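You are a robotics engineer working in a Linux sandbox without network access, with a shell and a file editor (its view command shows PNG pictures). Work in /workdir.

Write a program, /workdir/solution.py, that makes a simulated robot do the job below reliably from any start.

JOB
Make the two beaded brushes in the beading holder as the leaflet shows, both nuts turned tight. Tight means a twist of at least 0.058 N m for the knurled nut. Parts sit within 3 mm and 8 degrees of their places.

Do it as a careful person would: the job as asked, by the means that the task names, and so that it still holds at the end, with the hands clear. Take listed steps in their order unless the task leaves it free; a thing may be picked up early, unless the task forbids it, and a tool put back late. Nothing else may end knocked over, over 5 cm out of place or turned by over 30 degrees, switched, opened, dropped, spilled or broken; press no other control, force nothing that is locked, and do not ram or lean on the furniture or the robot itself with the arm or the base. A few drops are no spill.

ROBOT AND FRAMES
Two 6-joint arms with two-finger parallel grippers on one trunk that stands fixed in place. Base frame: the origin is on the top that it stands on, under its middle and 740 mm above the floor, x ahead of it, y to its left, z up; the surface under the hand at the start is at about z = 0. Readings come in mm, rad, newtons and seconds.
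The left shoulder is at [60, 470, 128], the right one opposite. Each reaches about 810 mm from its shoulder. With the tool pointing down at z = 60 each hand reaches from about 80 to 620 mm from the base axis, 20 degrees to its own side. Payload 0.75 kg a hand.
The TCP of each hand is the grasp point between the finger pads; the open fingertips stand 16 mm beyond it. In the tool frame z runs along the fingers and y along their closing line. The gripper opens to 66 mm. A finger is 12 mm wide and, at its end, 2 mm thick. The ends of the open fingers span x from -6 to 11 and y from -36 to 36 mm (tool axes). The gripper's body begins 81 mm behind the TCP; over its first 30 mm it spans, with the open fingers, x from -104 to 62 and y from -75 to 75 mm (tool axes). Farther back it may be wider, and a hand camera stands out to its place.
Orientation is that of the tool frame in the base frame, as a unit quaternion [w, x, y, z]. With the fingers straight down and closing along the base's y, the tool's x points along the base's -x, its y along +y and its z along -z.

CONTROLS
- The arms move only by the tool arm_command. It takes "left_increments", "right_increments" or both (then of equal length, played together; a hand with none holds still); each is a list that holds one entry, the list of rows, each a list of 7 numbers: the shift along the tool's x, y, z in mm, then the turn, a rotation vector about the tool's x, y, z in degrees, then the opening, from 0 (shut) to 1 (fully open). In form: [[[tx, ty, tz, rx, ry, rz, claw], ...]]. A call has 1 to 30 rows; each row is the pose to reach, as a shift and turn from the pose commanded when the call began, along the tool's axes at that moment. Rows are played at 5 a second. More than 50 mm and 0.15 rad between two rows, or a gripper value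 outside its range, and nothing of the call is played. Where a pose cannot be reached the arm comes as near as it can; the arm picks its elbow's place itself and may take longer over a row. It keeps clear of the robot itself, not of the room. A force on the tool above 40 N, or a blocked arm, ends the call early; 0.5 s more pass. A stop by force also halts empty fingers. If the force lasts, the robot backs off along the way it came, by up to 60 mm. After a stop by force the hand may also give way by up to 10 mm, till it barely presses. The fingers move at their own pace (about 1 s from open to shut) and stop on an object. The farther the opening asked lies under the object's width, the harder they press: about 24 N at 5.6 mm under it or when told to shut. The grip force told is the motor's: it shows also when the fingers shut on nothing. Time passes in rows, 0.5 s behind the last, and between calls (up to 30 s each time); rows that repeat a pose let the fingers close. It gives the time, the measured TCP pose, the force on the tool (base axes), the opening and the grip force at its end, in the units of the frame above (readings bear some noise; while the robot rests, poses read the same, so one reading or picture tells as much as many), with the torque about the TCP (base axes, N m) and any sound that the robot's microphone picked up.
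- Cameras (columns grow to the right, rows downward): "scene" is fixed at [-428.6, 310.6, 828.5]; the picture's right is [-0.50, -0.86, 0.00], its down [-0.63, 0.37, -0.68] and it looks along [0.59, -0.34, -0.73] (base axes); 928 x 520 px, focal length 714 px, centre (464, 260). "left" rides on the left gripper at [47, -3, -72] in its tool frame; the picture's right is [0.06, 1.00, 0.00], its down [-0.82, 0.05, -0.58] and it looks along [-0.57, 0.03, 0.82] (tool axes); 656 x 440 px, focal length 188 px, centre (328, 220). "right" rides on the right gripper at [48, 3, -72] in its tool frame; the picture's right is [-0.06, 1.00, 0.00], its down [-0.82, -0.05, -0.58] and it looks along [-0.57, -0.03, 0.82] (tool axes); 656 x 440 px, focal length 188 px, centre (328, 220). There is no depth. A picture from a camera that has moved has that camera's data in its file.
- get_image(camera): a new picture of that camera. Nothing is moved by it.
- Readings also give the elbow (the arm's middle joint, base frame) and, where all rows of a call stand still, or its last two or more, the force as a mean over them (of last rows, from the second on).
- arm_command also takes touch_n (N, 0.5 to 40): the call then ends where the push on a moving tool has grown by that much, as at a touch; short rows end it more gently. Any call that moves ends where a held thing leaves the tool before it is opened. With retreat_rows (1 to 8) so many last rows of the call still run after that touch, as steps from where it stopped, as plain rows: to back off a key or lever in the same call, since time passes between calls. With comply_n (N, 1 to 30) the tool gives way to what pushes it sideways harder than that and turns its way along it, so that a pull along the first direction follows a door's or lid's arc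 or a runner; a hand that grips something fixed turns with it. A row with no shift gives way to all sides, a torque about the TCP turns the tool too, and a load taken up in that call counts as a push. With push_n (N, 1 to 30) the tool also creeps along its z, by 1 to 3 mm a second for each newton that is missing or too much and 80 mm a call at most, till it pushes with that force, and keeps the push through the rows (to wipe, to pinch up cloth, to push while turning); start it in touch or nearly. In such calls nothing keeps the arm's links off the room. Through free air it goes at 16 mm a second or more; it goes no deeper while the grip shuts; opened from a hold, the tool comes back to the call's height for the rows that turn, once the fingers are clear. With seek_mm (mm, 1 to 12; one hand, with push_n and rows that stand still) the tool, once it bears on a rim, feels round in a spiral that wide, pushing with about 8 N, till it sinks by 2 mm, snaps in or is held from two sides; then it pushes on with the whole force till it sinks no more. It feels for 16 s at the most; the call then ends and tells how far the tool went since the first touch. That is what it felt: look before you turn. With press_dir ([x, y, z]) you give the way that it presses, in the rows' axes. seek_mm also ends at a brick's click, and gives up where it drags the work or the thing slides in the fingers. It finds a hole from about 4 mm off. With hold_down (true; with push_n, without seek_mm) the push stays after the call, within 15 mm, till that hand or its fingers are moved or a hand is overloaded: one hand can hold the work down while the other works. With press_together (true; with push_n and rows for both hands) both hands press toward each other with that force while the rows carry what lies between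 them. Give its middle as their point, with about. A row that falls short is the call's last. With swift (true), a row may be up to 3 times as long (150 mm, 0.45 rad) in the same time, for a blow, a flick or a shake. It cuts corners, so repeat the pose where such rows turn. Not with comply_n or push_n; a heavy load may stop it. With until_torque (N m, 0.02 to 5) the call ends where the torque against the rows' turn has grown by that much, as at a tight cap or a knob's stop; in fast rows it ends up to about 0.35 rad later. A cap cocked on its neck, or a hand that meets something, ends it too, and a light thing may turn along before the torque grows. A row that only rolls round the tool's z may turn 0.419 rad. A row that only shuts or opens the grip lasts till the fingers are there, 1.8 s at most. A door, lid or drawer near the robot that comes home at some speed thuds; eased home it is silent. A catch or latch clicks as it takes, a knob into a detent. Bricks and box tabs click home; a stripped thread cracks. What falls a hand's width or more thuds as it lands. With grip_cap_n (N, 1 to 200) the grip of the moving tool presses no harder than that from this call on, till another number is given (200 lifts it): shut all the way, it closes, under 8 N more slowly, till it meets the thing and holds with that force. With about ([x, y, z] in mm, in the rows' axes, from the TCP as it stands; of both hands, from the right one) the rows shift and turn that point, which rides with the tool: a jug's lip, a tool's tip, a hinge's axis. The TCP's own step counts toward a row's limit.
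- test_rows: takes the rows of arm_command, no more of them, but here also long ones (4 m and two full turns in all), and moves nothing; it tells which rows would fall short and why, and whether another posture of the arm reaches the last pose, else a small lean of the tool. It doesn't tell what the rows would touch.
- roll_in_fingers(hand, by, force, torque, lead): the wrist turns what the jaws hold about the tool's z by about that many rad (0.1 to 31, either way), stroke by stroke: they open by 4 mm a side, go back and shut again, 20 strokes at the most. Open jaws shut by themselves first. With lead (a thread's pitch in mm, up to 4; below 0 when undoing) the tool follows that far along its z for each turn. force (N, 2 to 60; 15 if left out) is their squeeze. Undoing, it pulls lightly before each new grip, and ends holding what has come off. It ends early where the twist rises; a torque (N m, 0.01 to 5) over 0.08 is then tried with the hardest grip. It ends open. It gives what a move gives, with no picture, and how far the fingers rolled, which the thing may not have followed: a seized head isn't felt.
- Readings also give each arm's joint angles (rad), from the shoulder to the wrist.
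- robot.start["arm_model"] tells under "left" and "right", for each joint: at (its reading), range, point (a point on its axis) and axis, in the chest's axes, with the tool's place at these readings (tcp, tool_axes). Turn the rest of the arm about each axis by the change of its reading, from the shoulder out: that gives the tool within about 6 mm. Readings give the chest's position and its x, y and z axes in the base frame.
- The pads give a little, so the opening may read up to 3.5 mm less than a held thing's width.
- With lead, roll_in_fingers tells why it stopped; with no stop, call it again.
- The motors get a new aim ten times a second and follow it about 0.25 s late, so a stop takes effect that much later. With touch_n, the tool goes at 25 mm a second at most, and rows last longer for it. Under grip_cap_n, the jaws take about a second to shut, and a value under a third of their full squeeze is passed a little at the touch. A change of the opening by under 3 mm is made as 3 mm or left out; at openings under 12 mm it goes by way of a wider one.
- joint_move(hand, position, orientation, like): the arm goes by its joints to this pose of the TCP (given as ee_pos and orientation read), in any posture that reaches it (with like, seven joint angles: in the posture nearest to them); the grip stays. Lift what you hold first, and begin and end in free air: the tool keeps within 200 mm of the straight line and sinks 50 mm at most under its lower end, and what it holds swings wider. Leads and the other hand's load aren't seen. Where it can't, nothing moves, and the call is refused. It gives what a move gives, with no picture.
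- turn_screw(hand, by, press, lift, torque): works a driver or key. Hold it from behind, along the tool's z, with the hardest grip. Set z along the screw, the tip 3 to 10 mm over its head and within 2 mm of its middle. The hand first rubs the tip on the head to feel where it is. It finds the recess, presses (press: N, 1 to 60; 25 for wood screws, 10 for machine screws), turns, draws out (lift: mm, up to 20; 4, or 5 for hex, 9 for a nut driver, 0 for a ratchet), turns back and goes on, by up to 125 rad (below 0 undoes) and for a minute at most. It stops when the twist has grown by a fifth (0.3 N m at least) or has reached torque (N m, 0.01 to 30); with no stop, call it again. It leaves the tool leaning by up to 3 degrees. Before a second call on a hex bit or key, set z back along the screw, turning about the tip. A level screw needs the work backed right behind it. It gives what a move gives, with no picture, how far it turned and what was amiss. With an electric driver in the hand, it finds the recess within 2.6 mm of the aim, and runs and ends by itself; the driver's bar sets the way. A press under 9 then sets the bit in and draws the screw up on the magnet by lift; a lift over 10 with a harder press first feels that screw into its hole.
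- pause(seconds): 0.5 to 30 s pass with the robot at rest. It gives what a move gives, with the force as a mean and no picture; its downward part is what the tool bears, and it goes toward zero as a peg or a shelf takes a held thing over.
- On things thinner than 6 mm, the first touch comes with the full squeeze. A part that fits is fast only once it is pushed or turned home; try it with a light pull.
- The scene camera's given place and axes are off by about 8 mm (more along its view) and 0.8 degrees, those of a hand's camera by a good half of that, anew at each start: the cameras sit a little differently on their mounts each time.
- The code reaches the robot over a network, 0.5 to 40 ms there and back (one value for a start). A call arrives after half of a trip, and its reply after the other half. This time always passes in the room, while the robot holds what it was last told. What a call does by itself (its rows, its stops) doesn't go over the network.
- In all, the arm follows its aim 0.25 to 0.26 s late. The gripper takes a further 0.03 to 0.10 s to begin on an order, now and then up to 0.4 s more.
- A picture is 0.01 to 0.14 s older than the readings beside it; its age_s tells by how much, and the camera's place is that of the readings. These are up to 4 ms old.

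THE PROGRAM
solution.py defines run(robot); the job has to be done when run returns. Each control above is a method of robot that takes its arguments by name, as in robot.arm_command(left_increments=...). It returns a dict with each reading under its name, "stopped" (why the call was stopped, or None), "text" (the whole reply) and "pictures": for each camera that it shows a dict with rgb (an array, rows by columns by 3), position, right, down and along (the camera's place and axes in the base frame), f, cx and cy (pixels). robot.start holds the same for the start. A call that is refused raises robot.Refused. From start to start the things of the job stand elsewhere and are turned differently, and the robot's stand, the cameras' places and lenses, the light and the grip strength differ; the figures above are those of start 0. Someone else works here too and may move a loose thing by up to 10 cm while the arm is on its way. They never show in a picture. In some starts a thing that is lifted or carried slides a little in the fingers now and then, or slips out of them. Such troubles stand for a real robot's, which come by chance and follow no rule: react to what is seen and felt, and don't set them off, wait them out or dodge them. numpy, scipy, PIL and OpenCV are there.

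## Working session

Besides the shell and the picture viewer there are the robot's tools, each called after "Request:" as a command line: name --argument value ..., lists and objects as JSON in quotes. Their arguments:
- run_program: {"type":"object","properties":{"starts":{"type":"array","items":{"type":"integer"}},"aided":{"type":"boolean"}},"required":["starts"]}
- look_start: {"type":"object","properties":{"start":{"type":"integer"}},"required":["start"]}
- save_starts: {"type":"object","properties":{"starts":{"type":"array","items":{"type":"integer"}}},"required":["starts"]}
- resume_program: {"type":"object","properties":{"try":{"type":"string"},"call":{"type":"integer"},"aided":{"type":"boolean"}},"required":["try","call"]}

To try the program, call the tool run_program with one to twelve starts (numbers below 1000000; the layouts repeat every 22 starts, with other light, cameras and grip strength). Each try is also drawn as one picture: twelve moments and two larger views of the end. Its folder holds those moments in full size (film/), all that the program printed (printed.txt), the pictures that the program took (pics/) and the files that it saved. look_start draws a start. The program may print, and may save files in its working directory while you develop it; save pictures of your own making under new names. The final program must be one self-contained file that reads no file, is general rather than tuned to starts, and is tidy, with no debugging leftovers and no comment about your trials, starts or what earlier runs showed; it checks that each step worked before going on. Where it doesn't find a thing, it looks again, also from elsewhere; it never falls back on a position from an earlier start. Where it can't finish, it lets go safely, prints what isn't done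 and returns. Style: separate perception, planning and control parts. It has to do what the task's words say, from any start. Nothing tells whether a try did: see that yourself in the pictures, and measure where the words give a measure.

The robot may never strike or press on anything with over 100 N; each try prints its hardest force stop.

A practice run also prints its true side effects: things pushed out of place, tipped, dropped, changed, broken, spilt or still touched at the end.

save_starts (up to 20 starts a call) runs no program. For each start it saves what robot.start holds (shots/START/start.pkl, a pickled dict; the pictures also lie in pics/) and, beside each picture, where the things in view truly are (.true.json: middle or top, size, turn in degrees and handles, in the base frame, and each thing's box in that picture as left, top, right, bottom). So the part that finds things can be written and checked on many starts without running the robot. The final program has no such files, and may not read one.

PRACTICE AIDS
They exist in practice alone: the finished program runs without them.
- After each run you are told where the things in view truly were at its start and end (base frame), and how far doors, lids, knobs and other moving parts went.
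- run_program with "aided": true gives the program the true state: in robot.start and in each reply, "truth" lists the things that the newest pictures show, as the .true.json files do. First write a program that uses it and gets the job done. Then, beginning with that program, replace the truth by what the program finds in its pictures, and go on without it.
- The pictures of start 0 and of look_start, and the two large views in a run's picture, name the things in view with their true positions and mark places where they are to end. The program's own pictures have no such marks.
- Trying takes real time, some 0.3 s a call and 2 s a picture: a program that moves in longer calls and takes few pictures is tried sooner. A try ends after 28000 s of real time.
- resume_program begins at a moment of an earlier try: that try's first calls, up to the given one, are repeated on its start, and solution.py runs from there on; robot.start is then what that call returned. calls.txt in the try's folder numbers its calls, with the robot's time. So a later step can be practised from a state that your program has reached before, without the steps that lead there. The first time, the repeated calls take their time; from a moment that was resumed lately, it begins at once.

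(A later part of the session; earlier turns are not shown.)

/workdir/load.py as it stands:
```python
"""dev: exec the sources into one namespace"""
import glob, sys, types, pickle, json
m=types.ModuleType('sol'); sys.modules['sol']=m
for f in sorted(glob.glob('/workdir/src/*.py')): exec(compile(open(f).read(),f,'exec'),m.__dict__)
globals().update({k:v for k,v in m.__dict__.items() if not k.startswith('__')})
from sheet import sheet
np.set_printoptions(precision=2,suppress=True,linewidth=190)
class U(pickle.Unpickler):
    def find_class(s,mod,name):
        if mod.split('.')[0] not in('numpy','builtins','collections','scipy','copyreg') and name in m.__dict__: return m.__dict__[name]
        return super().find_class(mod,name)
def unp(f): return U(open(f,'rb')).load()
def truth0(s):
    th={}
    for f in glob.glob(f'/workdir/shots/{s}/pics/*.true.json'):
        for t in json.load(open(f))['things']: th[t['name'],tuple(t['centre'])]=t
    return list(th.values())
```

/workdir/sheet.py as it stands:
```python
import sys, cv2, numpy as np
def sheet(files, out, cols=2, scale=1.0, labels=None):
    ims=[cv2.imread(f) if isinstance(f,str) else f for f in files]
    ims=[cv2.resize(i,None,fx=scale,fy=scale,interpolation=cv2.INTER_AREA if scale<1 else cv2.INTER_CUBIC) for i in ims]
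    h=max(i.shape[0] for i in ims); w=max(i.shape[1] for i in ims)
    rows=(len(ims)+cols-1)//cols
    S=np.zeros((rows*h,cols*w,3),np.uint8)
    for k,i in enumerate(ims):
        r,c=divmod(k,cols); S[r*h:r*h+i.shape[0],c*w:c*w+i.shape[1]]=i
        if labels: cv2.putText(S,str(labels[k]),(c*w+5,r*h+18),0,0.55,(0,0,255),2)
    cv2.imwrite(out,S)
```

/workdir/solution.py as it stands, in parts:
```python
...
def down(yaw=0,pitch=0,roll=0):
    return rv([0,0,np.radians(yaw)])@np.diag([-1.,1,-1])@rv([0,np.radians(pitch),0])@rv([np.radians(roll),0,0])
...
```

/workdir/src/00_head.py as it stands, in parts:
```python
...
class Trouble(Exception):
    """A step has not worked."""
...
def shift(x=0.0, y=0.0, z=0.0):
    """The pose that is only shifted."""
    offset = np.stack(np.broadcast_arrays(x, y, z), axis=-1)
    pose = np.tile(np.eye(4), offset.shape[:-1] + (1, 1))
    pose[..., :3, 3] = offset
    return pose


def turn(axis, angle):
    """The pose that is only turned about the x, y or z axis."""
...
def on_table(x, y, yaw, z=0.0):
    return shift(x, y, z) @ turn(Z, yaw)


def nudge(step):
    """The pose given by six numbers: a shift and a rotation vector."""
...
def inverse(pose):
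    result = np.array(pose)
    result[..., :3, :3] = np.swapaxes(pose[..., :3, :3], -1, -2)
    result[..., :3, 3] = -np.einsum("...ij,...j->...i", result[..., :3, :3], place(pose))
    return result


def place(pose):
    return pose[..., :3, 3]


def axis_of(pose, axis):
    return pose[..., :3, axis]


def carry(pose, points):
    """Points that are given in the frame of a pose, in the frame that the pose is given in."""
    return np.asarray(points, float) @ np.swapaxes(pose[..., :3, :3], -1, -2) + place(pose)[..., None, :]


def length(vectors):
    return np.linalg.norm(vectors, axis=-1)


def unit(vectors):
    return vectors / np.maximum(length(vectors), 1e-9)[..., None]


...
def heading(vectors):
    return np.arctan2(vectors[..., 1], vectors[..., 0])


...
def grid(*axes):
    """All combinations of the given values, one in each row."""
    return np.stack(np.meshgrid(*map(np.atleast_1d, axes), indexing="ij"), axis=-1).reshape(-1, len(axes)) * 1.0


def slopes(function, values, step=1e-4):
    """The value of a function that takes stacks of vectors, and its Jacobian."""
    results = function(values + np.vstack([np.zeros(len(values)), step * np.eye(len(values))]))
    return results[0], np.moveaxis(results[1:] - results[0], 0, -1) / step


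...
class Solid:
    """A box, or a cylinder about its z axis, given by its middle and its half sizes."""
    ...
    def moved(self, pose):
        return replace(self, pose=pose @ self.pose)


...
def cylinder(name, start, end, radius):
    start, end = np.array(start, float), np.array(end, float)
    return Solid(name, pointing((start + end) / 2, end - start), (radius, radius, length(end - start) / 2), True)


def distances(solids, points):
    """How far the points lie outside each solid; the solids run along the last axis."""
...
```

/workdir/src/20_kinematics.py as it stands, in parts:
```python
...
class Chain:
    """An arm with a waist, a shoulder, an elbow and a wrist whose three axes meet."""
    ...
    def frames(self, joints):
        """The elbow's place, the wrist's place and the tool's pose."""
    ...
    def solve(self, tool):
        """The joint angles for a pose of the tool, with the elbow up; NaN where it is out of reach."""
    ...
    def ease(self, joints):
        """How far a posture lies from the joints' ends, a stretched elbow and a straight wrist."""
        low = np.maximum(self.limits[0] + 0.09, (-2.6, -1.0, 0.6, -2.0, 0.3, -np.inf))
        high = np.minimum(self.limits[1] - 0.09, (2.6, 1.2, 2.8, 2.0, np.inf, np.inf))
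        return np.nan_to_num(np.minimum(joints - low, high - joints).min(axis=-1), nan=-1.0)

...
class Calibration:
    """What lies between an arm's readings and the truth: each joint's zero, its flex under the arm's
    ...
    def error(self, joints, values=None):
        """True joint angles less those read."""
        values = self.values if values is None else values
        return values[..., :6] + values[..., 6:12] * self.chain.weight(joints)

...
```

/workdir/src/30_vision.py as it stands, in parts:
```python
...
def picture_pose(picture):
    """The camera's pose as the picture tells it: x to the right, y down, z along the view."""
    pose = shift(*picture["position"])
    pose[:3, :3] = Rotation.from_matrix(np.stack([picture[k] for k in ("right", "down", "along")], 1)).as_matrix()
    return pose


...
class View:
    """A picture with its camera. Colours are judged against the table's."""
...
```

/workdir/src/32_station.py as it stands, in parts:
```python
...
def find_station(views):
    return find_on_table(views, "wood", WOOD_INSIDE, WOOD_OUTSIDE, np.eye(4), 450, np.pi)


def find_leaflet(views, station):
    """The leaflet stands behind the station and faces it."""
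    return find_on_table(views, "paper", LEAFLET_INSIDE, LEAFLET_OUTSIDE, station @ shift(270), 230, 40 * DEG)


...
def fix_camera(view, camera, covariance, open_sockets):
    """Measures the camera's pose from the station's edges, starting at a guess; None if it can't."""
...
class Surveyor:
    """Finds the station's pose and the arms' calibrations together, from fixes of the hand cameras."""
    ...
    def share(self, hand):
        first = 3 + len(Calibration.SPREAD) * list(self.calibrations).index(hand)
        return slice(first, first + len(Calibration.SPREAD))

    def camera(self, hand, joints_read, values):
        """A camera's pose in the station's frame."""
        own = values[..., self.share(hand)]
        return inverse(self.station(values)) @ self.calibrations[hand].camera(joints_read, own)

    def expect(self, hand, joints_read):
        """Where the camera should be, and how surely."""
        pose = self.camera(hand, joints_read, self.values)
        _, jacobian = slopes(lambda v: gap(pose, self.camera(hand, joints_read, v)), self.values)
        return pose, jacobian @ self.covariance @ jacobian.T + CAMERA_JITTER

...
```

```bash
cd /workdir && cat > src/40_paths.py <<'EOF'
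# ======================================================================================================
# PLANNING: clearance and paths
# ======================================================================================================

def balls(xs, ys, zs, radius):
    """Rows of x, y, z and radius."""
    return grid(xs, ys, zs, radius)


def finger_balls():
    """One finger, with y counted from its gripping face at the tip."""
    profile = np.array([  # z, least x, most x, inner y, outer y
        (-81, -20, 20, 7, 28), (-60, -20, 20, 7, 28), (-40, -25, 30, 5, 27), (-20, -17, 20, 3, 19),
        (0, -7, 13, 1.5, 9), (16, -1, 10, 0, 2.6)], float).T
    rows = []
    for z in (14.7, 10, 4, -4, -14, -26, -42, -62):
        low, high, inner, outer = (np.interp(z, profile[0], column) for column in profile[1:])
        radius = (outer - inner) / 2
        rows.append(balls(np.linspace(low + radius, high - radius, 3), inner + radius, z, radius))
    return np.vstack(rows)


FINGER_BALLS = finger_balls()
BODY_BALLS = np.vstack([
    balls((-22, -5, 12), np.linspace(-63, 63, 8), -87, 17),
    balls((-22, -3), (-12, 12), -117, 25),
    balls((-93, -68), (-10, 10), (-106, -127), 20),
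    balls((33, 51), 0, -84, 17),
    balls(0, 0, (-150, -175, -200), 40)])


def hand_balls(opening):
    finger = FINGER_BALLS + (0, opening / 2, 0, 0)
    return np.vstack([finger, finger * (1, -1, 1, 1), BODY_BALLS])


def link_balls(chain, elbow, wrist):
    """Places and radii of balls that fill the upper arm and the forearm."""
    along = np.linspace(0, 1, 7)[:, None]
    upper = chain.shoulder + (elbow - chain.shoulder)[..., None, :] * along[3:]
    fore = elbow[..., None, :] + (wrist - elbow)[..., None, :] * along[1:-1]
    return np.concatenate([upper, fore], axis=-2), np.r_[[58.0] * 4, [42.0] * 5]


def arm_solids(chain, joints):
    """An arm as an obstacle to the other."""
    elbow, wrist, tool = chain.frames(joints)
    return [cylinder("arm", chain.shoulder, elbow, 65), cylinder("arm", elbow, wrist, 50),
            Solid("arm", tool @ shift(0, 0, -110), (40, 40, 128)), Solid("arm", tool @ shift(-22, 0, -105), (86, 76, 36)),
            Solid("arm", tool @ shift(0, 0, -40), (30, 62, 56))]


@dataclass
class Space:
    """The room that one arm has, with this opening and with a load given as balls in the tool frame."""
    chain: Chain
    solids: list
    opening: float
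    load: np.ndarray = field(default_factory=lambda: np.zeros((0, 4)))

    def gaps(self, joints):
        """For each posture, the least gap to each solid and, last, to the table."""
        shape = np.vstack([hand_balls(self.opening), self.load])
        result = []
        for part in np.array_split(np.nan_to_num(joints).reshape(-1, 6), joints.size // 600 + 1):
            elbow, wrist, tool = self.chain.frames(part)
            links, link_radii = link_balls(self.chain, elbow, wrist)
            points = np.concatenate([carry(tool, shape[:, :3]), links], axis=-2)
            apart = np.concatenate([distances(self.solids, points), points[..., Z:]], axis=-1)
            result.append((apart - np.r_[shape[:, 3], link_radii][:, None]).min(axis=-2))
        return np.concatenate(result).reshape(joints.shape[:-1] + (-1,))

    def clearance(self, joints):
        """The least gap to anything; far below zero for a posture that the arm can't take."""
        return np.where(self.chain.ease(joints) < 0, -999.0, self.gaps(joints).min(axis=-1))


JOINT_LEVERS = np.array([450.0, 450.0, 380.0, 280.0, 280.0, 220.0])


def between(first, second, spacing=14.0):
    """Postures from one to another, straight through the joints' space."""
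    return np.linspace(first, second, int(length((second - first) * JOINT_LEVERS) / spacing) + 2)


def straight(chain, first, second, spacing=4.0):
    """Postures that take the tool along a straight line."""
    spin = gap(first, second)[3:]
    count = int(max(length(place(second) - place(first)), 200 * length(spin)) / spacing) + 2
    poses = first @ nudge(np.linspace(np.zeros(6), np.r_[0, 0, 0, spin], count))
    poses[:, :3, 3] = np.linspace(place(first), place(second), count)
    return chain.solve(poses)


def detours(chain, start, goal):
    """Postures above and beside the direct way, through which a path may lead."""
    direct = chain.tool(np.linspace(start, goal, 5))
    inward = unit((chain.shoulder - place(direct)) * (1, 1, 0))
    poses = [shift(*(inward * pull + UP * lift).T) @ direct for lift, pull in grid((0, 45, 110, 190), (-70, 0, 70, 160))]
    postures = chain.solve(np.concatenate(poses))
    spun = [np.c_[postures[:, :5], np.full(len(postures), end[5])] for end in (start, goal)]
    return np.vstack([postures] + spun)


def plan_path(space, start, goal, margin=22.0):
    """A short path that keeps the margin, but for its ends where these have less; None if there is none."""
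    ends = np.array([start, goal])
    end_gaps = space.gaps(ends)

    def is_free(postures):
        from_ends = length((postures[:, None] - ends) * JOINT_LEVERS)[..., None]
        needed = np.minimum(margin, (end_gaps - 1.5 + 0.06 * from_ends).min(axis=1))
        return np.all(space.gaps(postures) >= needed, axis=-1)

    if is_free(between(start, goal)).all():
        return ends
    nodes = detours(space.chain, start, goal)
    nodes = nodes[space.chain.ease(nodes) > 0]
    nodes = np.vstack([ends, nodes[is_free(nodes)]])
    costs = length((nodes[:, None] - nodes) * JOINT_LEVERS) + 40
    costs[0, 1] = costs[1, 0] = 0
    checked = set()
    for _ in range(400):
        _, previous = dijkstra(costs, indices=1, return_predecessors=True)
        if previous[0] < 0:
            break
        route = [0]
        while route[-1] != 1:
            route.append(previous[route[-1]])
        for a, b in set(zip(route, route[1:])) - checked:
            postures = between(nodes[a], nodes[b])
            free = is_free(postures)
            if not free.all():
                worst = postures[~free][np.sum(~free) // 2]
                costs[passes_near(nodes, worst, 12.0)] = 0
                costs[a, b] = costs[b, a] = 0
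                break
            checked.add((a, b))
        else:
            return nodes[route]
    return None


def passes_near(nodes, posture, distance):
    """Which straight ways between two nodes come this near to a posture."""
    offsets = (nodes - posture) * JOINT_LEVERS
    products = offsets @ offsets.T
    own = np.diag(products)
    spans = own[:, None] + own - 2 * products + 1e-6
    along = np.clip((own[:, None] - products) / spans, 0, 1)
    return own[:, None] - 2 * along * (own[:, None] - products) + along ** 2 * spans < distance ** 2


def tool_down(position, yaw, tilt=0.0):
    """A pose of the tool that points down. Its camera looks toward the heading yaw; a tilt above zero
    swings the fingers that way too, and the body back over the camera's side."""
    position = np.asarray(position, float)
    return on_table(position[..., X], position[..., Y], yaw, position[..., Z]) @ turn(Y, np.pi - tilt)
EOF
cat > src/50_control.py <<'EOF'
# ======================================================================================================
# CONTROL
# ======================================================================================================

class Interrupted(Trouble):
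    """A move has ended before its goal."""


def reading_pose(reading, hand):
    pose = shift(*reading[f"{hand}_ee_pos"])
    pose[:3, :3] = Rotation.from_quat(np.roll(reading[f"{hand}_orientation"], -1)).as_matrix()
    return pose


def timed(chain, postures, speed):
    """Rows along a dense path, at a share of the top speed, with a soft start and a soft end."""
    steps = gap(*(chain.tool(part) for part in (postures[:-1], postures[1:])))
    progress = np.r_[0, np.cumsum(np.maximum(length(steps[:, :3]) / 40, length(steps[:, 3:]) / 0.12) / speed + 1e-9)]
    count = int(np.ceil(progress[-1] + min(1.6, progress[-1])))
    pace = np.minimum(1, 0.35 * np.minimum(np.arange(count), np.arange(count)[::-1]) + 0.3)
    while progress[-1] > pace.sum():
        pace = np.insert(pace, len(pace) // 2, pace.max())
    marks = np.cumsum(pace) / pace.sum() * progress[-1]
    return np.stack([np.interp(marks, progress, column) for column in postures.T], axis=-1)


class Arm:
    """Moves one arm by its true joint angles. Each joint rests short of its aim, by its sag and by its
    friction against the way it last went; the aim leads by that much, and what is left is learnt."""
    SAG = np.array([0.0, 3.6e-3, 3.0e-3, 0.0, 0.0, 0.0])
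    FRICTION = np.array([3.5e-3, 10e-3, 9e-3, 6e-3, 6e-3, 6e-3])
    LOADED_FRICTION = np.array([0.0, 1.3e-3, 1.0e-3, 0.0, 0.0, 0.0])
    STILL = 0.9e-3

    def __init__(self, robot, name):
        self.robot, self.name = robot, name
        start = robot.start
        self.chain = Chain(start["arm_model"][name], start["chest position"][Z])
        self.calibration = Calibration(self.chain, inverse(reading_pose(start, name)) @ picture_pose(start["pictures"][name]))
        self.table_colour = None
        self.learnt = np.zeros((3, 6))
        self.way = np.zeros(6, int)
        self.take_reading(start)
        self.opening = self.width
        self.aim, self.aim_is_known = self.read, False

    def take_reading(self, reply):
        """The joint angles are refined by the TCP's place, which is told more finely."""
        self.reply = {key: value for key, value in reply.items() if key != "pictures"}
        joints = np.array(reply[f"{self.name}_joint angles"])[JOINTS]
        position, jacobian = slopes(lambda q: place(self.chain.tool(q)), joints)
        self.read = joints + np.linalg.pinv(jacobian) @ (reply[f"{self.name}_ee_pos"] - position)
        self.width = reply[f"{self.name}_grip_width"]

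    @property
    def joints(self):
        return self.read + self.calibration.error(self.read)

    @property
    def tool(self):
        return self.chain.tool(self.joints)

    def call(self, control, **arguments):
        reply = getattr(self.robot, control)(**arguments)
        self.take_reading(reply)
        return reply

    def look(self):
        picture = self.robot.get_image(camera=self.name)["pictures"][self.name]
        view = View.of(picture, self.calibration.camera(self.read), self.table_colour)
        self.table_colour = view.table
        return view

    def lead(self, joints, way):
        weight = self.chain.weight(joints)
        friction = self.FRICTION + self.LOADED_FRICTION * np.abs(weight)
        return -self.SAG * weight + way * friction + self.learnt[way, np.arange(6)]

    def lose_aim(self):
        self.aim, self.aim_is_known = self.read, False
        self.way = np.zeros(6, int)

    def restore_aim(self):
        """In free air: commands a pose outright, so that increments count from a known one again."""
        if not self.aim_is_known:
            self.aim = self.read + self.lead(self.read, self.way)
            pose = self.chain.tool(self.aim)
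            self.call("joint_move", hand=self.name, position=place(pose).tolist(),
                      orientation=np.roll(Rotation.from_matrix(pose[:3, :3]).as_quat(), 1).tolist(),
                      like=np.insert(self.aim, 2, 0.0).tolist())
            self.aim_is_known = True

    def increments(self, aims, base):
        steps = gap(self.chain.tool(base), self.chain.tool(aims))
        claw = np.full(len(steps), np.clip(self.opening / FULL_OPENING, 0, 1))
        return {f"{self.name}_increments": [np.c_[steps[:, :3], steps[:, 3:] / DEG, claw].tolist()]}

    def send(self, aims, **options):
        """Plays rows of aims, each call of them within half a turn of its start."""
        aims = self.within_row_limits(aims)
        for part in np.array_split(aims, (len(aims) - 1) // 24 + 1):
            reply = self.call("arm_command", **self.increments(part, self.aim), **options)
            self.aim = part[-1]
            if reply["stopped"] or "out of reach" in reply["text"]:
                self.lose_aim()
                raise Interrupted(reply["stopped"] or "out of reach")

    def within_row_limits(self, aims):
        rows = [self.aim]
        for aim in aims:
            step = gap(*self.chain.tool(np.array([rows[-1], aim])))
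            count = int(max(length(step[:3]) / 47, length(step[3:]) / 0.14)) + 1
            rows.extend(np.linspace(rows[-1], aim, count + 1)[1:])
        return np.array(rows[1:])

    def follow(self, postures, learn=True, **options):
        """Plays one row for each posture. Leave learn off where the tool may touch something."""
        wanted = postures - self.calibration.error(postures - self.calibration.error(postures))
        ways, anchor, way = [], self.read.copy(), np.zeros(6, int)
        for row in wanted:
            moves = np.abs(row - anchor) > self.STILL
            way = np.where(moves, np.sign(row - anchor), way).astype(int)
            anchor = np.where(moves, row, anchor)
            ways.append(way)
        self.send(wanted + self.lead(wanted, np.array(ways)), **options)
        self.way = way
        if learn and self.aim_is_known:
            self.learnt[way, np.arange(6)] += np.clip(wanted[-1] - self.read, -0.012, 0.012) * np.abs(way)
            self.learnt[0] = self.learnt[1:].mean(axis=0)

    def travel(self, path, speed=1.0):
        self.restore_aim()
        legs = [timed(self.chain, between(a, b, 4.0), speed) for a, b in zip(path, path[1:])]
        self.follow(np.vstack(legs))

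    def glide(self, goal, speed=0.4, learn=True, **options):
        """Takes the tool straight to a pose."""
        postures = straight(self.chain, self.tool, goal)
        if np.isnan(postures).any() or np.abs(np.diff(postures, axis=0)).max() > 0.5:
            raise Interrupted("out of reach")
        self.follow(timed(self.chain, postures, speed), learn, **options)

    def miss(self, goal):
        """How far the fingertips are from where a pose puts them, in base axes."""
        return (carry(goal, [FINGERTIP]) - carry(self.tool, [FINGERTIP]))[0]

    def settle(self, goal, across=0.6, upright=1.5, tries=5):
        """Corrects the tool until it is at a pose; tells whether it got there."""
        for attempt in range(tries + 1):
            miss = self.miss(goal)
            if length(miss[:2]) <= across and abs(miss[Z]) <= upright:
                return True
            if attempt < tries:
                self.follow(self.chain.solve(goal)[None])
        return False

    def grip(self, opening, **options):
        """Sets the opening and waits for the fingers; gives the width that they come to."""
        self.opening = opening
        self.send(self.aim[None], **options)
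        return self.width

    def refuses(self, postures):
        """Whether the robot itself would fall short on a way through these postures."""
        aims = postures - self.calibration.error(postures)
        return "fall short" in str(self.robot.test_rows(**self.increments(aims, self.aim)))
EOF
cat > src/60_bench.py <<'EOF'
# ======================================================================================================
# JOB
# ======================================================================================================

class Bench:
    """The two arms and what is known of the table."""

    def __init__(self, robot):
        self.robot = robot
        self.arms = {name: Arm(robot, name) for name in ("left", "right")}
        self.station = self.leaflet = self.surveyor = None
        self.open_sockets = True

    # ---- what is in the way

    def other(self, arm):
        return next(each for each in self.arms.values() if each is not arm)

    def furniture(self):
        feet = [solid.moved(shift(*arm.chain.shoulder[:2])) for arm in self.arms.values() for solid in ARM_FOOT]
        station = [solid.moved(self.station) for solid in (*WOODWORK, *FITTINGS)]
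        return station + [solid.moved(self.leaflet) for solid in LEAFLET] + list(POST) + feet

    def space(self, arm, opening=None):
        other = self.other(arm)
        solids = self.furniture() + arm_solids(other.chain, other.joints)
        return Space(arm.chain, solids, arm.opening if opening is None else opening)

    def go(self, arm, goal, speed=1.0):
        path = plan_path(self.space(arm), arm.joints, goal)
        if path is None:
            raise Trouble(f"the {arm.name} arm finds no way")
        arm.travel(path, speed)

    def park(self, arm):
        side = np.sign(arm.chain.shoulder[Y])
        self.go(arm, arm.chain.solve(tool_down(arm.chain.shoulder * (1, 1, 0) + (220, -20 * side, 230), 0.0)))

    # ---- getting to know the table

    def scene(self):
        picture = self.robot.get_image(camera="scene")["pictures"]["scene"]
        return View.of(picture, picture_pose(picture))

    def find_furniture(self):
        scene = self.scene()
        self.station, _ = find_station([scene])
        self.leaflet, _ = find_leaflet([scene], self.station)
        self.surveyor = Surveyor(self.station, {name: arm.calibration for name, arm in self.arms.items()})

    def calibrate(self, arm):
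        """Looks at the station from several postures and gives the pictures with the joints' readings."""
        side = np.sign(carry(inverse(self.station), [arm.chain.shoulder])[0, Y])
        shots = []
        for along, height, yaw, tilt in CALIBRATION_VIEWS:
            middle = carry(self.station, [(0, side * along, height)])[0]
            mirror = np.sign(arm.chain.shoulder[Y])
            yaw = heading(middle - arm.chain.shoulder) + mirror * yaw
            poses = np.array([tool_down(middle + offset, yaw, tilt) for offset in VIEW_SHIFTS])
            postures = arm.chain.solve(poses)
            roomy = self.space(arm).clearance(postures) > 40
            if not roomy.any():
                continue
            self.go(arm, postures[np.argmax(roomy)])
            view = arm.look()
            fix = fix_camera(view, *self.surveyor.expect(arm.name, arm.read), self.open_sockets)
            if fix:
                self.surveyor.add(arm.name, arm.read, fix)
                self.leaflet = self.surveyor.station() @ inverse(self.station) @ self.leaflet
                self.station = self.surveyor.station()
            shots.append((arm, arm.read, view))
        return shots


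# Along the station toward the arm, the TCP's height, the yaw from the arm's own heading, and the tilt.
CALIBRATION_VIEWS = [(along, height, yaw * DEG, tilt * DEG) for along, height, yaw, tilt in (
    (230, 210, 0, -10), (230, 150, 70, -15), (150, 160, 140, -10), (60, 170, 70, 5), (30, 180, 0, -5),
    (170, 130, 0, 25), (130, 150, -70, 10), (120, 170, -130, -10), (150, 150, 0, -30), (260, 80, 0, 0))]
VIEW_SHIFTS = sorted(grid((0, -30, 30, -60, 60), (0, -40, 40), (0, 30, 60, 100)), key=length)
EOF
cat > devhook.py <<'EOF'


# ---------------------------------------------------------------- dev only
import pickle, time, sys, traceback, io
np.set_printoptions(precision=2, suppress=True, linewidth=190)
_LOG = open('log.txt', 'w')
def log(*a):
    print(f'[{_D.n} {_D.clock:.0f}s]', *a, file=_LOG, flush=True)
class _Dev:
    n = 0; clock = 0; calls = []; notes = []; truth = {}
_D = _Dev()
class _Proxy:
    def __init__(s, r):
        s._r = r; s.start = r.start; s.Refused = r.Refused
        _D.calls.append(('start', None, s._slim(r.start)))
    def _slim(s, o):
        o = dict(o)
        if 'pictures' in o: o['pictures'] = {c: {k: v for k, v in p.items() if k != 'rgb'} for c, p in o['pictures'].items()}
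        for t in o.get('truth') or []: _D.truth[t['name']] = t
        return o
    def __getattr__(s, name):
        if name.startswith('_'): raise AttributeError(name)
        def f(**k):
            _D.n += 1
            o = getattr(s._r, name)(**k)
            _D.calls.append((name, k, s._slim(o))); _D.clock = o.get('clock', _D.clock)
            if o.get('stopped'): log('STOPPED', name, o['stopped'])
            if name not in ('get_image', 'test_rows'):
                for l in o['text'].split('\n'):
                    if not l.startswith(('left_', 'right_', 'chest', 'clock')) and l.strip(): log('TEXT', name, l[:300])
            return o
        return f
class _P(pickle.Pickler):
    def persistent_id(s, o):
        if isinstance(o, _Proxy): return ('robot',)
        if isinstance(o, type) and globals().get(o.__name__) is o and o.__module__ == __name__: return ('class', o.__name__)
    def reducer_override(s, o):
        if isinstance(o, View): return View, (o.rgb, o.focal, o.centre, o.pose, o.table)
        return NotImplemented
class _U(pickle.Unpickler):
    def persistent_load(s, p): return _D.proxy if p[0] == 'robot' else globals()[p[1]]
def dump(o, f):
    with open(f, 'wb') as h: _P(h).dump(o)
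def note(kind, **k):
    _D.notes.append(dict(kind=kind, n=_D.n, **k))
def checkpoint(job, name):
    dump((job, _D.n), f'ck_{name}.pkl'); log('CHECKPOINT', name, 'call', _D.n)
def restore(path):
    job, _D.n = _U(open(path, 'rb')).load(); return job
def _wrap(cls, name, after):
    f = cls[name] if isinstance(cls, dict) else getattr(cls, name)
    def g(*a, **k):
        r = f(*a, **k); after(r, *a, **k); return r
    if isinstance(cls, dict): cls[name] = g
    else: setattr(cls, name, g)
_wrap(Arm, 'look', lambda v, a: note('view', hand=a.name, read=a.read.copy(), pose=v.pose, table=v.table, width=a.width, tool=a.tool))
_wrap(Arm, 'follow', lambda r, a, P, learn=True, **k: note('follow', hand=a.name, read=a.read.copy(), aim=a.aim.copy(), way=a.way.copy(), known=a.aim_is_known, learn=learn, rows=len(P), err=P[-1] - a.joints, miss=a.miss(a.chain.tool(P[-1])), weight=a.chain.weight(a.read)))
_real_run = globals().get('run')
def run(robot):
    _D.proxy = _Proxy(robot); t = time.time()
    try:
        dev_main(_D.proxy)
    except BaseException:
        traceback.print_exc(file=_LOG); _LOG.flush(); print(traceback.format_exc()[-700:])
    finally:
        dump((_D.calls, _D.notes), 'log.pkl'); print(f'calls {_D.n} clock {_D.clock:.0f} real {time.time() - t:.0f}')
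EOF
cat > build.py <<'EOF'
"""python build.py [dev experiment file]"""
import glob, sys
text='\n\n'.join(open(f).read() for f in sorted(glob.glob('/workdir/src/*.py')))
if len(sys.argv)>1: text+=open('/workdir/devhook.py').read()+'\n'+''.join(open(f).read() for f in sys.argv[1:])
compile(text,'solution.py','exec'); open('/workdir/solution.py','w').write(text); print(len(text.split('\n')),'lines')
EOF
cat >> load.py <<'EOF'
class U2(pickle.Unpickler):
    def persistent_load(s,p): return None if p[0]=='robot' else m.__dict__[p[1]]
def unp(f): return U2(open(f,'rb')).load()
def rundir(r):
    return r if '/' in r else sorted(glob.glob(f'/workdir/runs/*_start{r}' if r.isdigit() else f'/workdir/runs/{r}'))[-1]
def loadlog(r): return unp(rundir(r)+'/log.pkl')
def getview(r,nt,cal=None):
    rgb=cv2.imread(glob.glob(f"{rundir(r)}/pics/{nt['n']:03d}_{nt['hand']}.png")[0])[:,:,::-1].copy()
    return View(rgb,187.7,np.array([327.5,219.5]),nt['pose'] if cal is None else cal.camera(nt['read']),nt['table'])
EOF
cat > e1.py <<'EOF'
_wrap(globals(),'fix_camera',lambda fx,v,c,cov,o: log('fix',None if fx is None else (gap(c,fx.pose)*[1,1,1,57,57,57],np.sqrt(np.diag(fx.covariance))*[1,1,1,57,57,57]),np.sqrt(np.diag(cov))*[1,1,1,57,57,57]))
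def dev_main(robot):
    b=Bench(robot); b.find_furniture()
    L,R=b.arms['left'],b.arms['right']
    b.park(R); b.calibrate(L); b.park(L); b.calibrate(R); b.park(R)
    checkpoint(b,'cal')
    s=b.surveyor; sd=np.sqrt(np.diag(s.covariance))
    log(place(b.station),heading(axis_of(b.station,0))/DEG,sd[:3])
    K=np.r_[[57.3]*6,[1000]*6,1,1,1,57.3,57.3,57.3]
    for h in b.arms: log(h,s.count(h),'\n',s.values[s.share(h)]*K,'\n',sd[s.share(h)]*K)
    print(place(b.station),s.count('left'),s.count('right'))
EOF
python build.py e1.py
```

```text
1117 lines
```

Request:
run_program --starts '[4]' --aided true

```text
start 4: the program ran to its end; ended at 71 s after 46 calls; force stops 0; side effects: none; picture: runs/009_start4/film.png
truly, at the start (base frame, mm): pink blush brush middle [172.0, -247.0, 26.0], turned -90.0 degrees; pink round bead middle [283.0, 10.0, 9.0], turned -121.0 degrees; gold disc bead middle [91.0, 50.0, 5.0], turned 17.0 degrees; white cube bead middle [52.0, 95.0, 8.0], turned 8.0 degrees; purple barrel bead middle [183.0, 460.0, 10.0], turned -50.0 degrees; brown contour brush middle [172.0, -323.0, 26.0], turned -90.0 degrees; teal cube bead middle [77.0, 339.0, 8.0], turned 15.0 degrees; yellow barrel bead middle [357.0, 323.0, 10.0], turned -167.0 degrees; silver disc bead middle [89.0, -165.0, 5.0], turned -179.0 degrees; blue round bead middle [283.0, 228.0, 9.0], turned 132.0 degrees; knurled nut middle [38.0, -128.0, 9.0], turned -166.0 degrees; knurled nut middle [297.0, -231.0, 9.0], turned 19.0 degrees; notebook middle [625.0, -620.0, 7.0], turned -95.0 degrees; red round bead middle [136.0, 225.0, 17.0], turned -90.0 degrees; green cube bead middle [194.0, 171.0, 16.0], turned -90.0 degrees; leaflet middle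 [447.0, 58.0, 133.0], turned -80.0 degrees
truly, at the end (base frame, mm): pink blush brush middle [172.0, -247.0, 26.0], turned -90.0 degrees; pink round bead middle [283.0, 10.0, 9.0], turned -121.0 degrees; gold disc bead middle [91.0, 50.0, 5.0], turned 17.0 degrees; white cube bead middle [52.0, 95.0, 8.0], turned 8.0 degrees; purple barrel bead middle [183.0, 460.0, 10.0], turned -50.0 degrees; brown contour brush middle [172.0, -323.0, 26.0], turned -90.0 degrees; teal cube bead middle [77.0, 339.0, 8.0], turned 15.0 degrees; yellow barrel bead middle [357.0, 323.0, 10.0], turned -167.0 degrees; silver disc bead middle [89.0, -165.0, 5.0], turned -179.0 degrees; blue round bead middle [283.0, 228.0, 9.0], turned 132.0 degrees; knurled nut middle [38.0, -128.0, 9.0], turned -166.0 degrees; knurled nut middle [297.0, -231.0, 9.0], turned 19.0 degrees; red round bead middle [136.0, 225.0, 17.0], turned -90.0 degrees; green cube bead middle [194.0, 171.0, 16.0], turned -90.0 degrees; notebook middle [625.0, -620.0, 7.0], turned -95.0 degrees
[168.18 -50.91   0.  ] 10 10
calls 46 clock 71 real 46
```

```bash
cd /workdir && ls src runs && cut -c1-230 runs/009_start4/log.txt | head -70; head -12 runs/009_start4/calls.txt | cut -c1-200
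```

```text
runs:
003_start4
004_start4
005_start26
005_start4
006_start4
007_start4
008_start4
009_start4

src:
00_head.py
10_facts.py
20_kinematics.py
30_vision.py
32_station.py
40_paths.py
50_control.py
60_bench.py
[3 3s] TEXT arm_command right joints allow a turn about the tool's z of: [2.967, -3.142]
[5 7s] TEXT arm_command left joints allow a turn about the tool's z of: [2.967, -2.967]
[6 7s] fix (array([-7.73,  9.  , 10.41, -0.63, -1.59,  0.07]), array([0.63, 0.42, 0.39, 0.07, 0.12, 0.04])) [25.89 21.21 17.15  3.56  2.55  3.51]
[7 10s] TEXT arm_command left joints allow a turn about the tool's z of: [4.014, -1.92]
[8 10s] fix (array([-1.57,  2.34,  0.03, -0.  ,  0.11, -0.03]), array([0.31, 0.48, 0.18, 0.13, 0.05, 0.04])) [6.84 6.34 2.84 0.63 0.63 0.34]
[9 13s] TEXT arm_command left joints allow a turn about the tool's z of: [5.411, -0.698]
[10 13s] fix (array([-0.94,  0.78,  0.66, -0.2 ,  0.32,  0.11]), array([0.65, 0.48, 0.2 , 0.1 , 0.15, 0.13])) [2.61 2.18 1.02 0.4  0.3  0.18]
[11 16s] TEXT arm_command left joints allow a turn about the tool's z of: [4.189, -1.745]
[12 16s] fix (array([ 1.12,  1.26, -0.83, -0.09, -0.07,  0.1 ]), array([0.18, 0.28, 0.19, 0.08, 0.03, 0.02])) [0.82 2.05 1.83 0.17 0.27 0.21]
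[13 19s] TEXT arm_command left joints allow a turn about the tool's z of: [3.142, -2.793]
[14 19s] fix (array([ 0.32, -1.48, -0.43, -0.11,  0.  ,  0.12]), array([0.51, 0.37, 0.25, 0.07, 0.11, 0.06])) [0.87 0.76 0.63 0.18 0.15 0.12]
[15 21s] TEXT arm_command left joints allow a turn about the tool's z of: [2.967, -2.967]
[16 21s] fix (array([ 1.3 ,  0.  ,  1.59, -0.25,  0.15, -0.2 ]), array([0.5 , 0.34, 0.25, 0.08, 0.12, 0.1 ])) [0.66 1.02 1.15 0.22 0.18 0.19]
[17 24s] TEXT arm_command left joints allow a turn about the tool's z of: [1.571, -4.363]
[18 24s] fix (array([-0.64,  0.46,  0.2 , -0.09, -0.  , -0.12]), array([0.37, 0.92, 0.65, 0.29, 0.09, 0.06])) [0.65 0.6  0.51 0.16 0.16 0.14]
[19 28s] TEXT arm_command left joints allow a turn about the tool's z of: [0.873, -5.061]
[20 28s] fix (array([-0.49, -0.77,  0.24, -0.16, -0.06,  0.05]), array([0.28, 0.36, 0.25, 0.1 , 0.05, 0.04])) [0.65 0.61 0.49 0.16 0.14 0.13]
[21 32s] TEXT arm_command left joints allow a turn about the tool's z of: [2.967, -2.967]
[22 32s] fix (array([-0.02, -0.81, -0.63, -0.12,  0.18, -0.08]), array([0.58, 0.38, 0.12, 0.08, 0.15, 0.03])) [0.49 0.56 0.54 0.15 0.15 0.11]
[23 34s] TEXT arm_command left joints allow a turn about the tool's z of: [2.967, -2.967]
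[24 34s] fix (array([ 0.35, -0.1 ,  0.  , -0.09,  0.33, -0.08]), array([0.38, 0.28, 0.25, 0.05, 0.11, 0.05])) [0.53 0.58 0.49 0.13 0.11 0.11]
[25 37s] TEXT arm_command left joints allow a turn about the tool's z of: [3.142, -2.793]
[26 40s] TEXT arm_command right joints allow a turn about the tool's z of: [2.967, -2.967]
[27 40s] fix (array([ 7.59, -7.06,  0.47, -0.92, -2.38,  3.05]), array([0.61, 0.43, 0.24, 0.08, 0.12, 0.05])) [16.9  14.32 12.86  3.53  2.38  2.92]
[28 44s] TEXT arm_command right joints allow a turn about the tool's z of: [2.094, -3.84]
[29 44s] fix (array([ 0.27, -0.49, -0.11, -0.28, -0.45, -0.09]), array([0.51, 0.64, 0.26, 0.15, 0.11, 0.08])) [6.48 4.45 2.08 0.58 0.59 0.34]
[30 47s] TEXT arm_command right joints allow a turn about the tool's z of: [0.698, -5.236]
[31 47s] fix (array([-3.33,  0.93,  0.25,  0.2 ,  0.3 ,  0.12]), array([0.72, 0.62, 0.19, 0.13, 0.15, 0.16])) [2.04 2.16 0.85 0.41 0.35 0.2 ]
[32 50s] TEXT arm_command right joints allow a turn about the tool's z of: [1.745, -4.189]
[33 50s] fix (array([-0.18, -1.12,  1.15, -0.1 , -0.11, -0.15]), array([0.2 , 0.26, 0.19, 0.08, 0.04, 0.03])) [0.79 1.75 1.84 0.18 0.28 0.22]
[34 53s] TEXT arm_command right joints allow a turn about the tool's z of: [2.967, -2.967]
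[35 53s] fix (array([ 0.4 , -0.87,  0.07, -0.3 ,  0.02, -0.04]), array([0.44, 0.32, 0.18, 0.07, 0.1 , 0.09])) [1.08 0.61 0.77 0.23 0.15 0.13]
[36 55s] TEXT arm_command right joints allow a turn about the tool's z of: [2.967, -2.967]
[37 55s] fix (array([-0.26,  1.93,  1.88,  0.15, -0.07,  0.05]), array([0.42, 0.32, 0.24, 0.08, 0.09, 0.08])) [0.64 0.86 0.99 0.22 0.15 0.16]
[38 58s] TEXT arm_command right joints allow a turn about the tool's z of: [4.363, -1.571]
[39 58s] fix (array([ 0.07, -0.5 ,  0.08, -0.16,  0.09,  0.12]), array([0.87, 0.73, 0.54, 0.22, 0.24, 0.09])) [0.66 0.56 0.51 0.15 0.15 0.14]
[40 62s] TEXT arm_command right joints allow a turn about the tool's z of: [5.236, -0.873]
[41 62s] fix (array([-0.01,  0.21,  0.55,  0.01,  0.02, -0.01]), array([0.32, 0.32, 0.21, 0.09, 0.06, 0.03])) [0.64 0.62 0.49 0.16 0.14 0.13]
[42 66s] TEXT arm_command right joints allow a turn about the tool's z of: [2.967, -2.967]
[43 66s] fix (array([-0.27,  0.11, -0.09,  0.07,  0.04,  0.03]), array([0.35, 0.35, 0.12, 0.08, 0.09, 0.03])) [0.49 0.54 0.54 0.15 0.14 0.11]
[44 68s] TEXT arm_command right joints allow a turn about the tool's z of: [2.967, -2.967]
[45 68s] fix (array([-0.22,  1.34, -0.08,  0.29, -0.12,  0.1 ]), array([0.41, 0.53, 0.14, 0.14, 0.13, 0.05])) [0.52 0.55 0.49 0.13 0.11 0.11]
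[46 71s] TEXT arm_command right joints allow a turn about the tool's z of: [2.967, -2.967]
[46 71s] CHECKPOINT cal call 46
[46 71s] [168.18 -50.91   0.  ] -0.12534662155179396 [0.59 0.69 0.  ]
[46 71s] left 10 
 [-0.7   0.14 -0.04  1.66 -0.96 -0.65  0.    0.42  1.38 -1.78  0.74  0.   -2.55 -1.46  2.33 -0.46  0.17  0.22] 
 [0.09 0.25 0.36 0.06 0.12 0.59 0.   0.41 1.54 7.14 4.97 0.   0.51 0.36 0.52 0.05 0.33 0.47]
[46 71s] right 10 
 [-0.06 -0.03  0.08 -0.58 -0.72  2.79  0.    0.4   0.81 -1.19 -1.76 -0.    0.12 -0.4   1.58 -0.45  0.07  0.35] 
 [0.1  0.21 0.35 0.05 0.12 0.58 0.   0.41 1.48 7.15 4.87 0.   0.51 0.35 0.47 0.05 0.33 0.47]
1 0.1 s get_image
2 1.1 s joint_move
3 2.9 s arm_command
4 3.6 s joint_move
5 6.7 s arm_command
6 6.8 s get_image
7 10.0 s arm_command
8 10.0 s get_image
9 13.0 s arm_command
10 13.0 s get_image
11 16.1 s arm_command
12 16.2 s get_image
```

```bash
cd /workdir && sed -i "s/('left_', 'right_', 'chest', 'clock'))/('left_', 'right_', 'chest', 'clock', 'left joints allow', 'right joints allow', 'truth'))/" devhook.py && cat > t2.py <<'EOF'
from load import *
calls,notes=loadlog('4')
for n in notes:
    if n['kind']=='follow': print(n['n'],n['hand'][0],n['rows'],'way',n['way'],'lag',((n['aim']-n['read'])*1e3).round(),'err',(n['err']*1e3).round(),'miss',n['miss'].round(1),n['weight'][1:5].round(1))
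print(calls[2][2]['text']); print(calls[6][2].keys(), calls[6][2]['truth'][0])
EOF
python t2.py
```

```text
3 r 6 way [ 1 -1  1  1  1  1] lag [  1. -21.  -0.   1.   4.   1.] err [-3. -1. -2. -5. -2. -5.] miss [ 0.9 -1.7  0.7] [ 2.1  3.6 -0.  -0. ]
5 l 13 way [ 1  1  1 -1 -1 -1] lag [ 5.  2. -1.  1. -6. -6.] err [ 1.  3. -3.  7. -0. -0.] miss [-1.5 -1.6 -0.1] [ 4.6  3.5  0.  -0.1]
7 l 13 way [-1 -1  1  1 -1  1] lag [ -1. -34.   8.   3.  -8.   9.] err [ 2. -3.  9. -3. -1.  3.] miss [-1.2  2.2 -1.5] [ 4.3  3.4 -0.1 -0.1]
9 l 12 way [ 1  1 -1 -1 -1  1] lag [  3.  -3. -13.   1.  -7.   9.] err [-2. -4. 10. -0.  1. -0.] miss [-0.1  3.3 -1.7] [ 5.   3.7 -0.1  0.1]
11 l 13 way [ 1  1 -1 -1  1 -1] lag [  4.  -4. -14.  -4.   2.  -0.] err [ 2.  3. -1. -5. -4.  6.] miss [ 0.4 -1.1 -1. ] [6.9 3.7 0.  0. ]
13 l 13 way [ 1  1 -1  1  1 -1] lag [  4.  -8. -10.  -1.   1.   1.] err [-0. -4.  4. -4. -1.  2.] miss [0.8 0.9 0.5] [ 6.9  3.6  0.  -0.1]
15 l 7 way [-1 -1  1 -1 -1 -1] lag [ -1. -28.   5.  -4. -12.   3.] err [ 1.  3. -3.  0. -5.  2.] miss [ 0.2 -1.8  0.3] [3.7 3.6 0.  0.2]
17 l 13 way [-1  1 -1  1  1 -1] lag [ -3.  -2. -16.   7.   6.  -6.] err [-2.  3. -6.  8.  5. -9.] miss [-0.5 -1.   0.7] [ 5.5  3.6 -0.   0. ]
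19 l 12 way [ 1 -1 -1 -1  1 -1] lag [  4. -34. -13.  -5.  -0.  -3.] err [ 0.  4.  4. -1. -6.  4.] miss [ 0.2 -0.5 -2.7] [5.6 3.7 0.1 0.1]
21 l 22 way [-1  1 -1  1  1  1] lag [ -5.  -4. -14.   3.   5.   2.] err [-2. -0. -3. -5.  5. -7.] miss [1.4 0.5 1.2] [ 6.3  3.3  0.  -0.3]
23 l 7 way [-1 -1  1  1 -1  1] lag [ -1. -25.   2.  -1.  -5.   6.] err [ 4. -2. -4. -3.  7.  4.] miss [-0.5 -0.4  1.5] [ 3.6  3.1  0.  -0. ]
25 l 12 way [-1 -1 -1 -1  1  1] lag [ -6. -18. -14.  -1.   4.   1.] err [-5.  0.  2.  4. -1. -5.] miss [-0.2  0.4 -0.5] [ 2.   3.6  0.  -0. ]
26 r 12 way [ 1  1  1 -1  1 -1] lag [11.  2. -3.  1.  5.  4.] err [10. -3. -3.  7.  1. 10.] miss [-3.   1.9  1.3] [ 2.5  3.5  0.  -0.1]
28 r 13 way [-1  1  1  1 -1  1] lag [-3.  2.  3.  5. -9.  5.] err [ 0.  0.  5.  4. -3.  5.] miss [-1.2  0.1 -1.2] [ 2.5  3.4 -0.1 -0.1]
30 r 12 way [ 1  1 -1 -1 -1  1] lag [ -1.   0. -13.   1.  -5.   1.] err [-12.  -0.  10.   0.   3.  -5.] miss [ 1.5 -4.6 -3.4] [ 3.1  3.7 -0.1  0.1]
32 r 14 way [ 1  1 -1 -1  1 -1] lag [  3.   2. -19.  -2.   8.  -2.] err [ 4.  6. -6. -4.  3. -6.] miss [-0.4  1.3 -0.3] [5.  3.6 0.  0. ]
34 r 13 way [-1  1 -1  1  1 -1] lag [ -1.  -3. -15.   4.   4.  -2.] err [ 2. -3.  4. -2. -5. -0.] miss [-0.6  0.  -0.2] [ 5.9  3.6 -0.  -0.1]
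36 r 7 way [-1 -1  1 -1 -1  1] lag [ -5. -21.   9.   2. -14.  -3.] err [-4. -1.  7.  4. -8. -4.] miss [ 0.3 -0.5 -1.3] [ 1.9  3.6 -0.   0.2]
38 r 13 way [-1  1 -1  1  1 -1] lag [ -2.   3. -17.   5.   6.  -2.] err [ 2.  1. -2.  1.  3. -0.] miss [-1.   0.4  0.2] [ 3.7  3.5 -0.1  0. ]
40 r 12 way [ 1 -1 -1 -1  1 -1] lag [  0. -25. -14.   2.   5.  -7.] err [-3.  5.  3. -0. -1. -5.] miss [ 0.7 -0.6 -2.5] [3.7 3.7 0.1 0.1]
42 r 22 way [-1  1 -1  1  1  1] lag [ -4.  -0. -13.   3.   6.   7.] err [-2. -0. -1. -2.  1. 10.] miss [ 0.7 -0.2  0.4] [ 5.2  3.2 -0.  -0.3]
44 r 7 way [-1 -1  1 -1 -1  1] lag [ -1. -24.   5.   0.  -7.   7.] err [ 2. -8. -5. -2.  6.  1.] miss [0.4 0.8 2.7] [ 1.9  3.2 -0.  -0. ]
46 r 11 way [-1 -1 -1 -1  1  1] lag [ -2. -20. -17.   1.   9.   7.] err [-1.  5. -1.  1.  3.  0.] miss [ 0.2  0.1 -0.7] [ 2.1  3.6 -0.  -0. ]
clock: 1.1
left_ee_pos: [257.4, 329.9, 366.1]
left_orientation: [-0.003, -0.001, 1.0, 0.002]
left_wrist_force: [-0.6, -0.6, 1.0]
left_moment: [0.02, -0.04, 0.01]
left_grip_width: 65.9
left_gripper_force: 0.1
left_joint angles: [0.616, -0.278, 0.0, 1.389, 0.002, 2.039, 0.618]
left_elbow: [40.0, 484.2, 433.0]
right_ee_pos: [396.2, -470.1, 205.0]
right_orientation: [-0.004, -0.003, 1.0, -0.001]
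right_wrist_force: [-1.7, 0.0, -2.4]
right_moment: [-0.02, 0.05, 0.0]
right_grip_width: 65.9
right_gripper_force: 0.1
right_joint angles: [0.002, -0.068, 0.0, 1.728, -0.002, 1.491, -0.005]
right_elbow: [98.9, -470.0, 431.0]
chest position: [0.0, -0.0, 128.1]
chest axes: [[1.0, 0.0, 0.0], [0.0, 1.0, 0.0], [0.0, 0.0, 1.0]]
dict_keys(['stopped', 'text', 'taken', 'truth', 'pictures']) {'name': 'pink blush brush', 'centre': [172.0, -247.0, 26.0], 'size': [27.0, 27.0, 135.0], 'yaw': -90.0, 'tilt': 90, 'foot_top_z': [13.0, 40.0]}
```

```bash
cd /workdir && sed -i 's/np.clip(wanted\[-1\] - self.read, -0.012, 0.012) \* np.abs(way)/np.clip(wanted[-1] - self.read, -0.012, 0.012) * np.abs(way) * (0.8 if len(postures) < 3 else 0.3)/' src/50_control.py && cat > e2.py <<'EOF'
def dev_main(robot):
    rng=np.random.default_rng(int(robot.start['left_ee_pos'][0]*10))
    b=Bench(robot); b.find_furniture()
    L,R=b.arms['left'],b.arms['right']
    def survey(arm):
        s=np.sign(arm.chain.shoulder[1])
        for x,y,z,yaw in ((230,400,250,20),(110,240,240,-150)):
            q=arm.chain.solve(np.array([tool_down(np.array([x,s*y,z])+o,s*yaw*DEG,0.) for o in VIEW_SHIFTS])); ok=b.space(arm).clearance(q)>35
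            if ok.any(): b.go(arm,q[np.argmax(ok)]); arm.look(); note('survey')
    b.park(R); sh=b.calibrate(L); survey(L); b.park(L); sh+=b.calibrate(R); survey(R)
    V=[replace(v,pose=a.calibration.camera(q)) for a,q,v in sh]
    b.leaflet,m=find_leaflet(V,b.station); log('leaflet',place(b.leaflet),heading(axis_of(b.leaflet,0))/DEG,m,_D.truth.get('leaflet'))
    checkpoint(b,'cal')
    th={}
    for c in _D.calls:
        for t in c[2].get('truth') or []:
            if 'bead' in t['name'] or 'nut' in t['name'] or 'brush' in t['name']: th[t['name'],t['centre'][1]>0 if 0 else tuple(np.round(np.array(t['centre'])/30))]=t
    for arm in (R,L):
        for t in sorted(th.values(),key=lambda t:t['centre'][1]):
            c=np.array(t['centre'])
            if (c[1]>0)!=(arm is L) or 'red' in t['name'] or 'green' in t['name']: continue
            g=grid(np.arange(-180,180,15)*DEG,np.array([0,15,-15])*DEG,(45,70,100))
            T=tool_down(c,g[:,0],g[:,1])@shift(-4.5,0,-9-g[:,2]); q=arm.chain.solve(T)
            ok=b.space(arm).clearance(q)>20
            if not ok.any(): log('no look',t); continue
            cost=g[:,2]+abs(g[:,1])*100+np.nan_to_num(length((q-arm.joints)*JOINT_LEVERS))*.03+rng.random(len(g))*10+1e6*~ok
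            try: b.go(arm,q[np.argmin(cost)])
            except Trouble as e: log('TROUBLE',e); continue
            arm.look(); note('close',name=t['name'],centre=c)
        b.park(arm)
    s=b.surveyor
    print(place(b.station),s.count('left'),s.count('right'))
EOF
python build.py e2.py
```

```text
1138 lines
```

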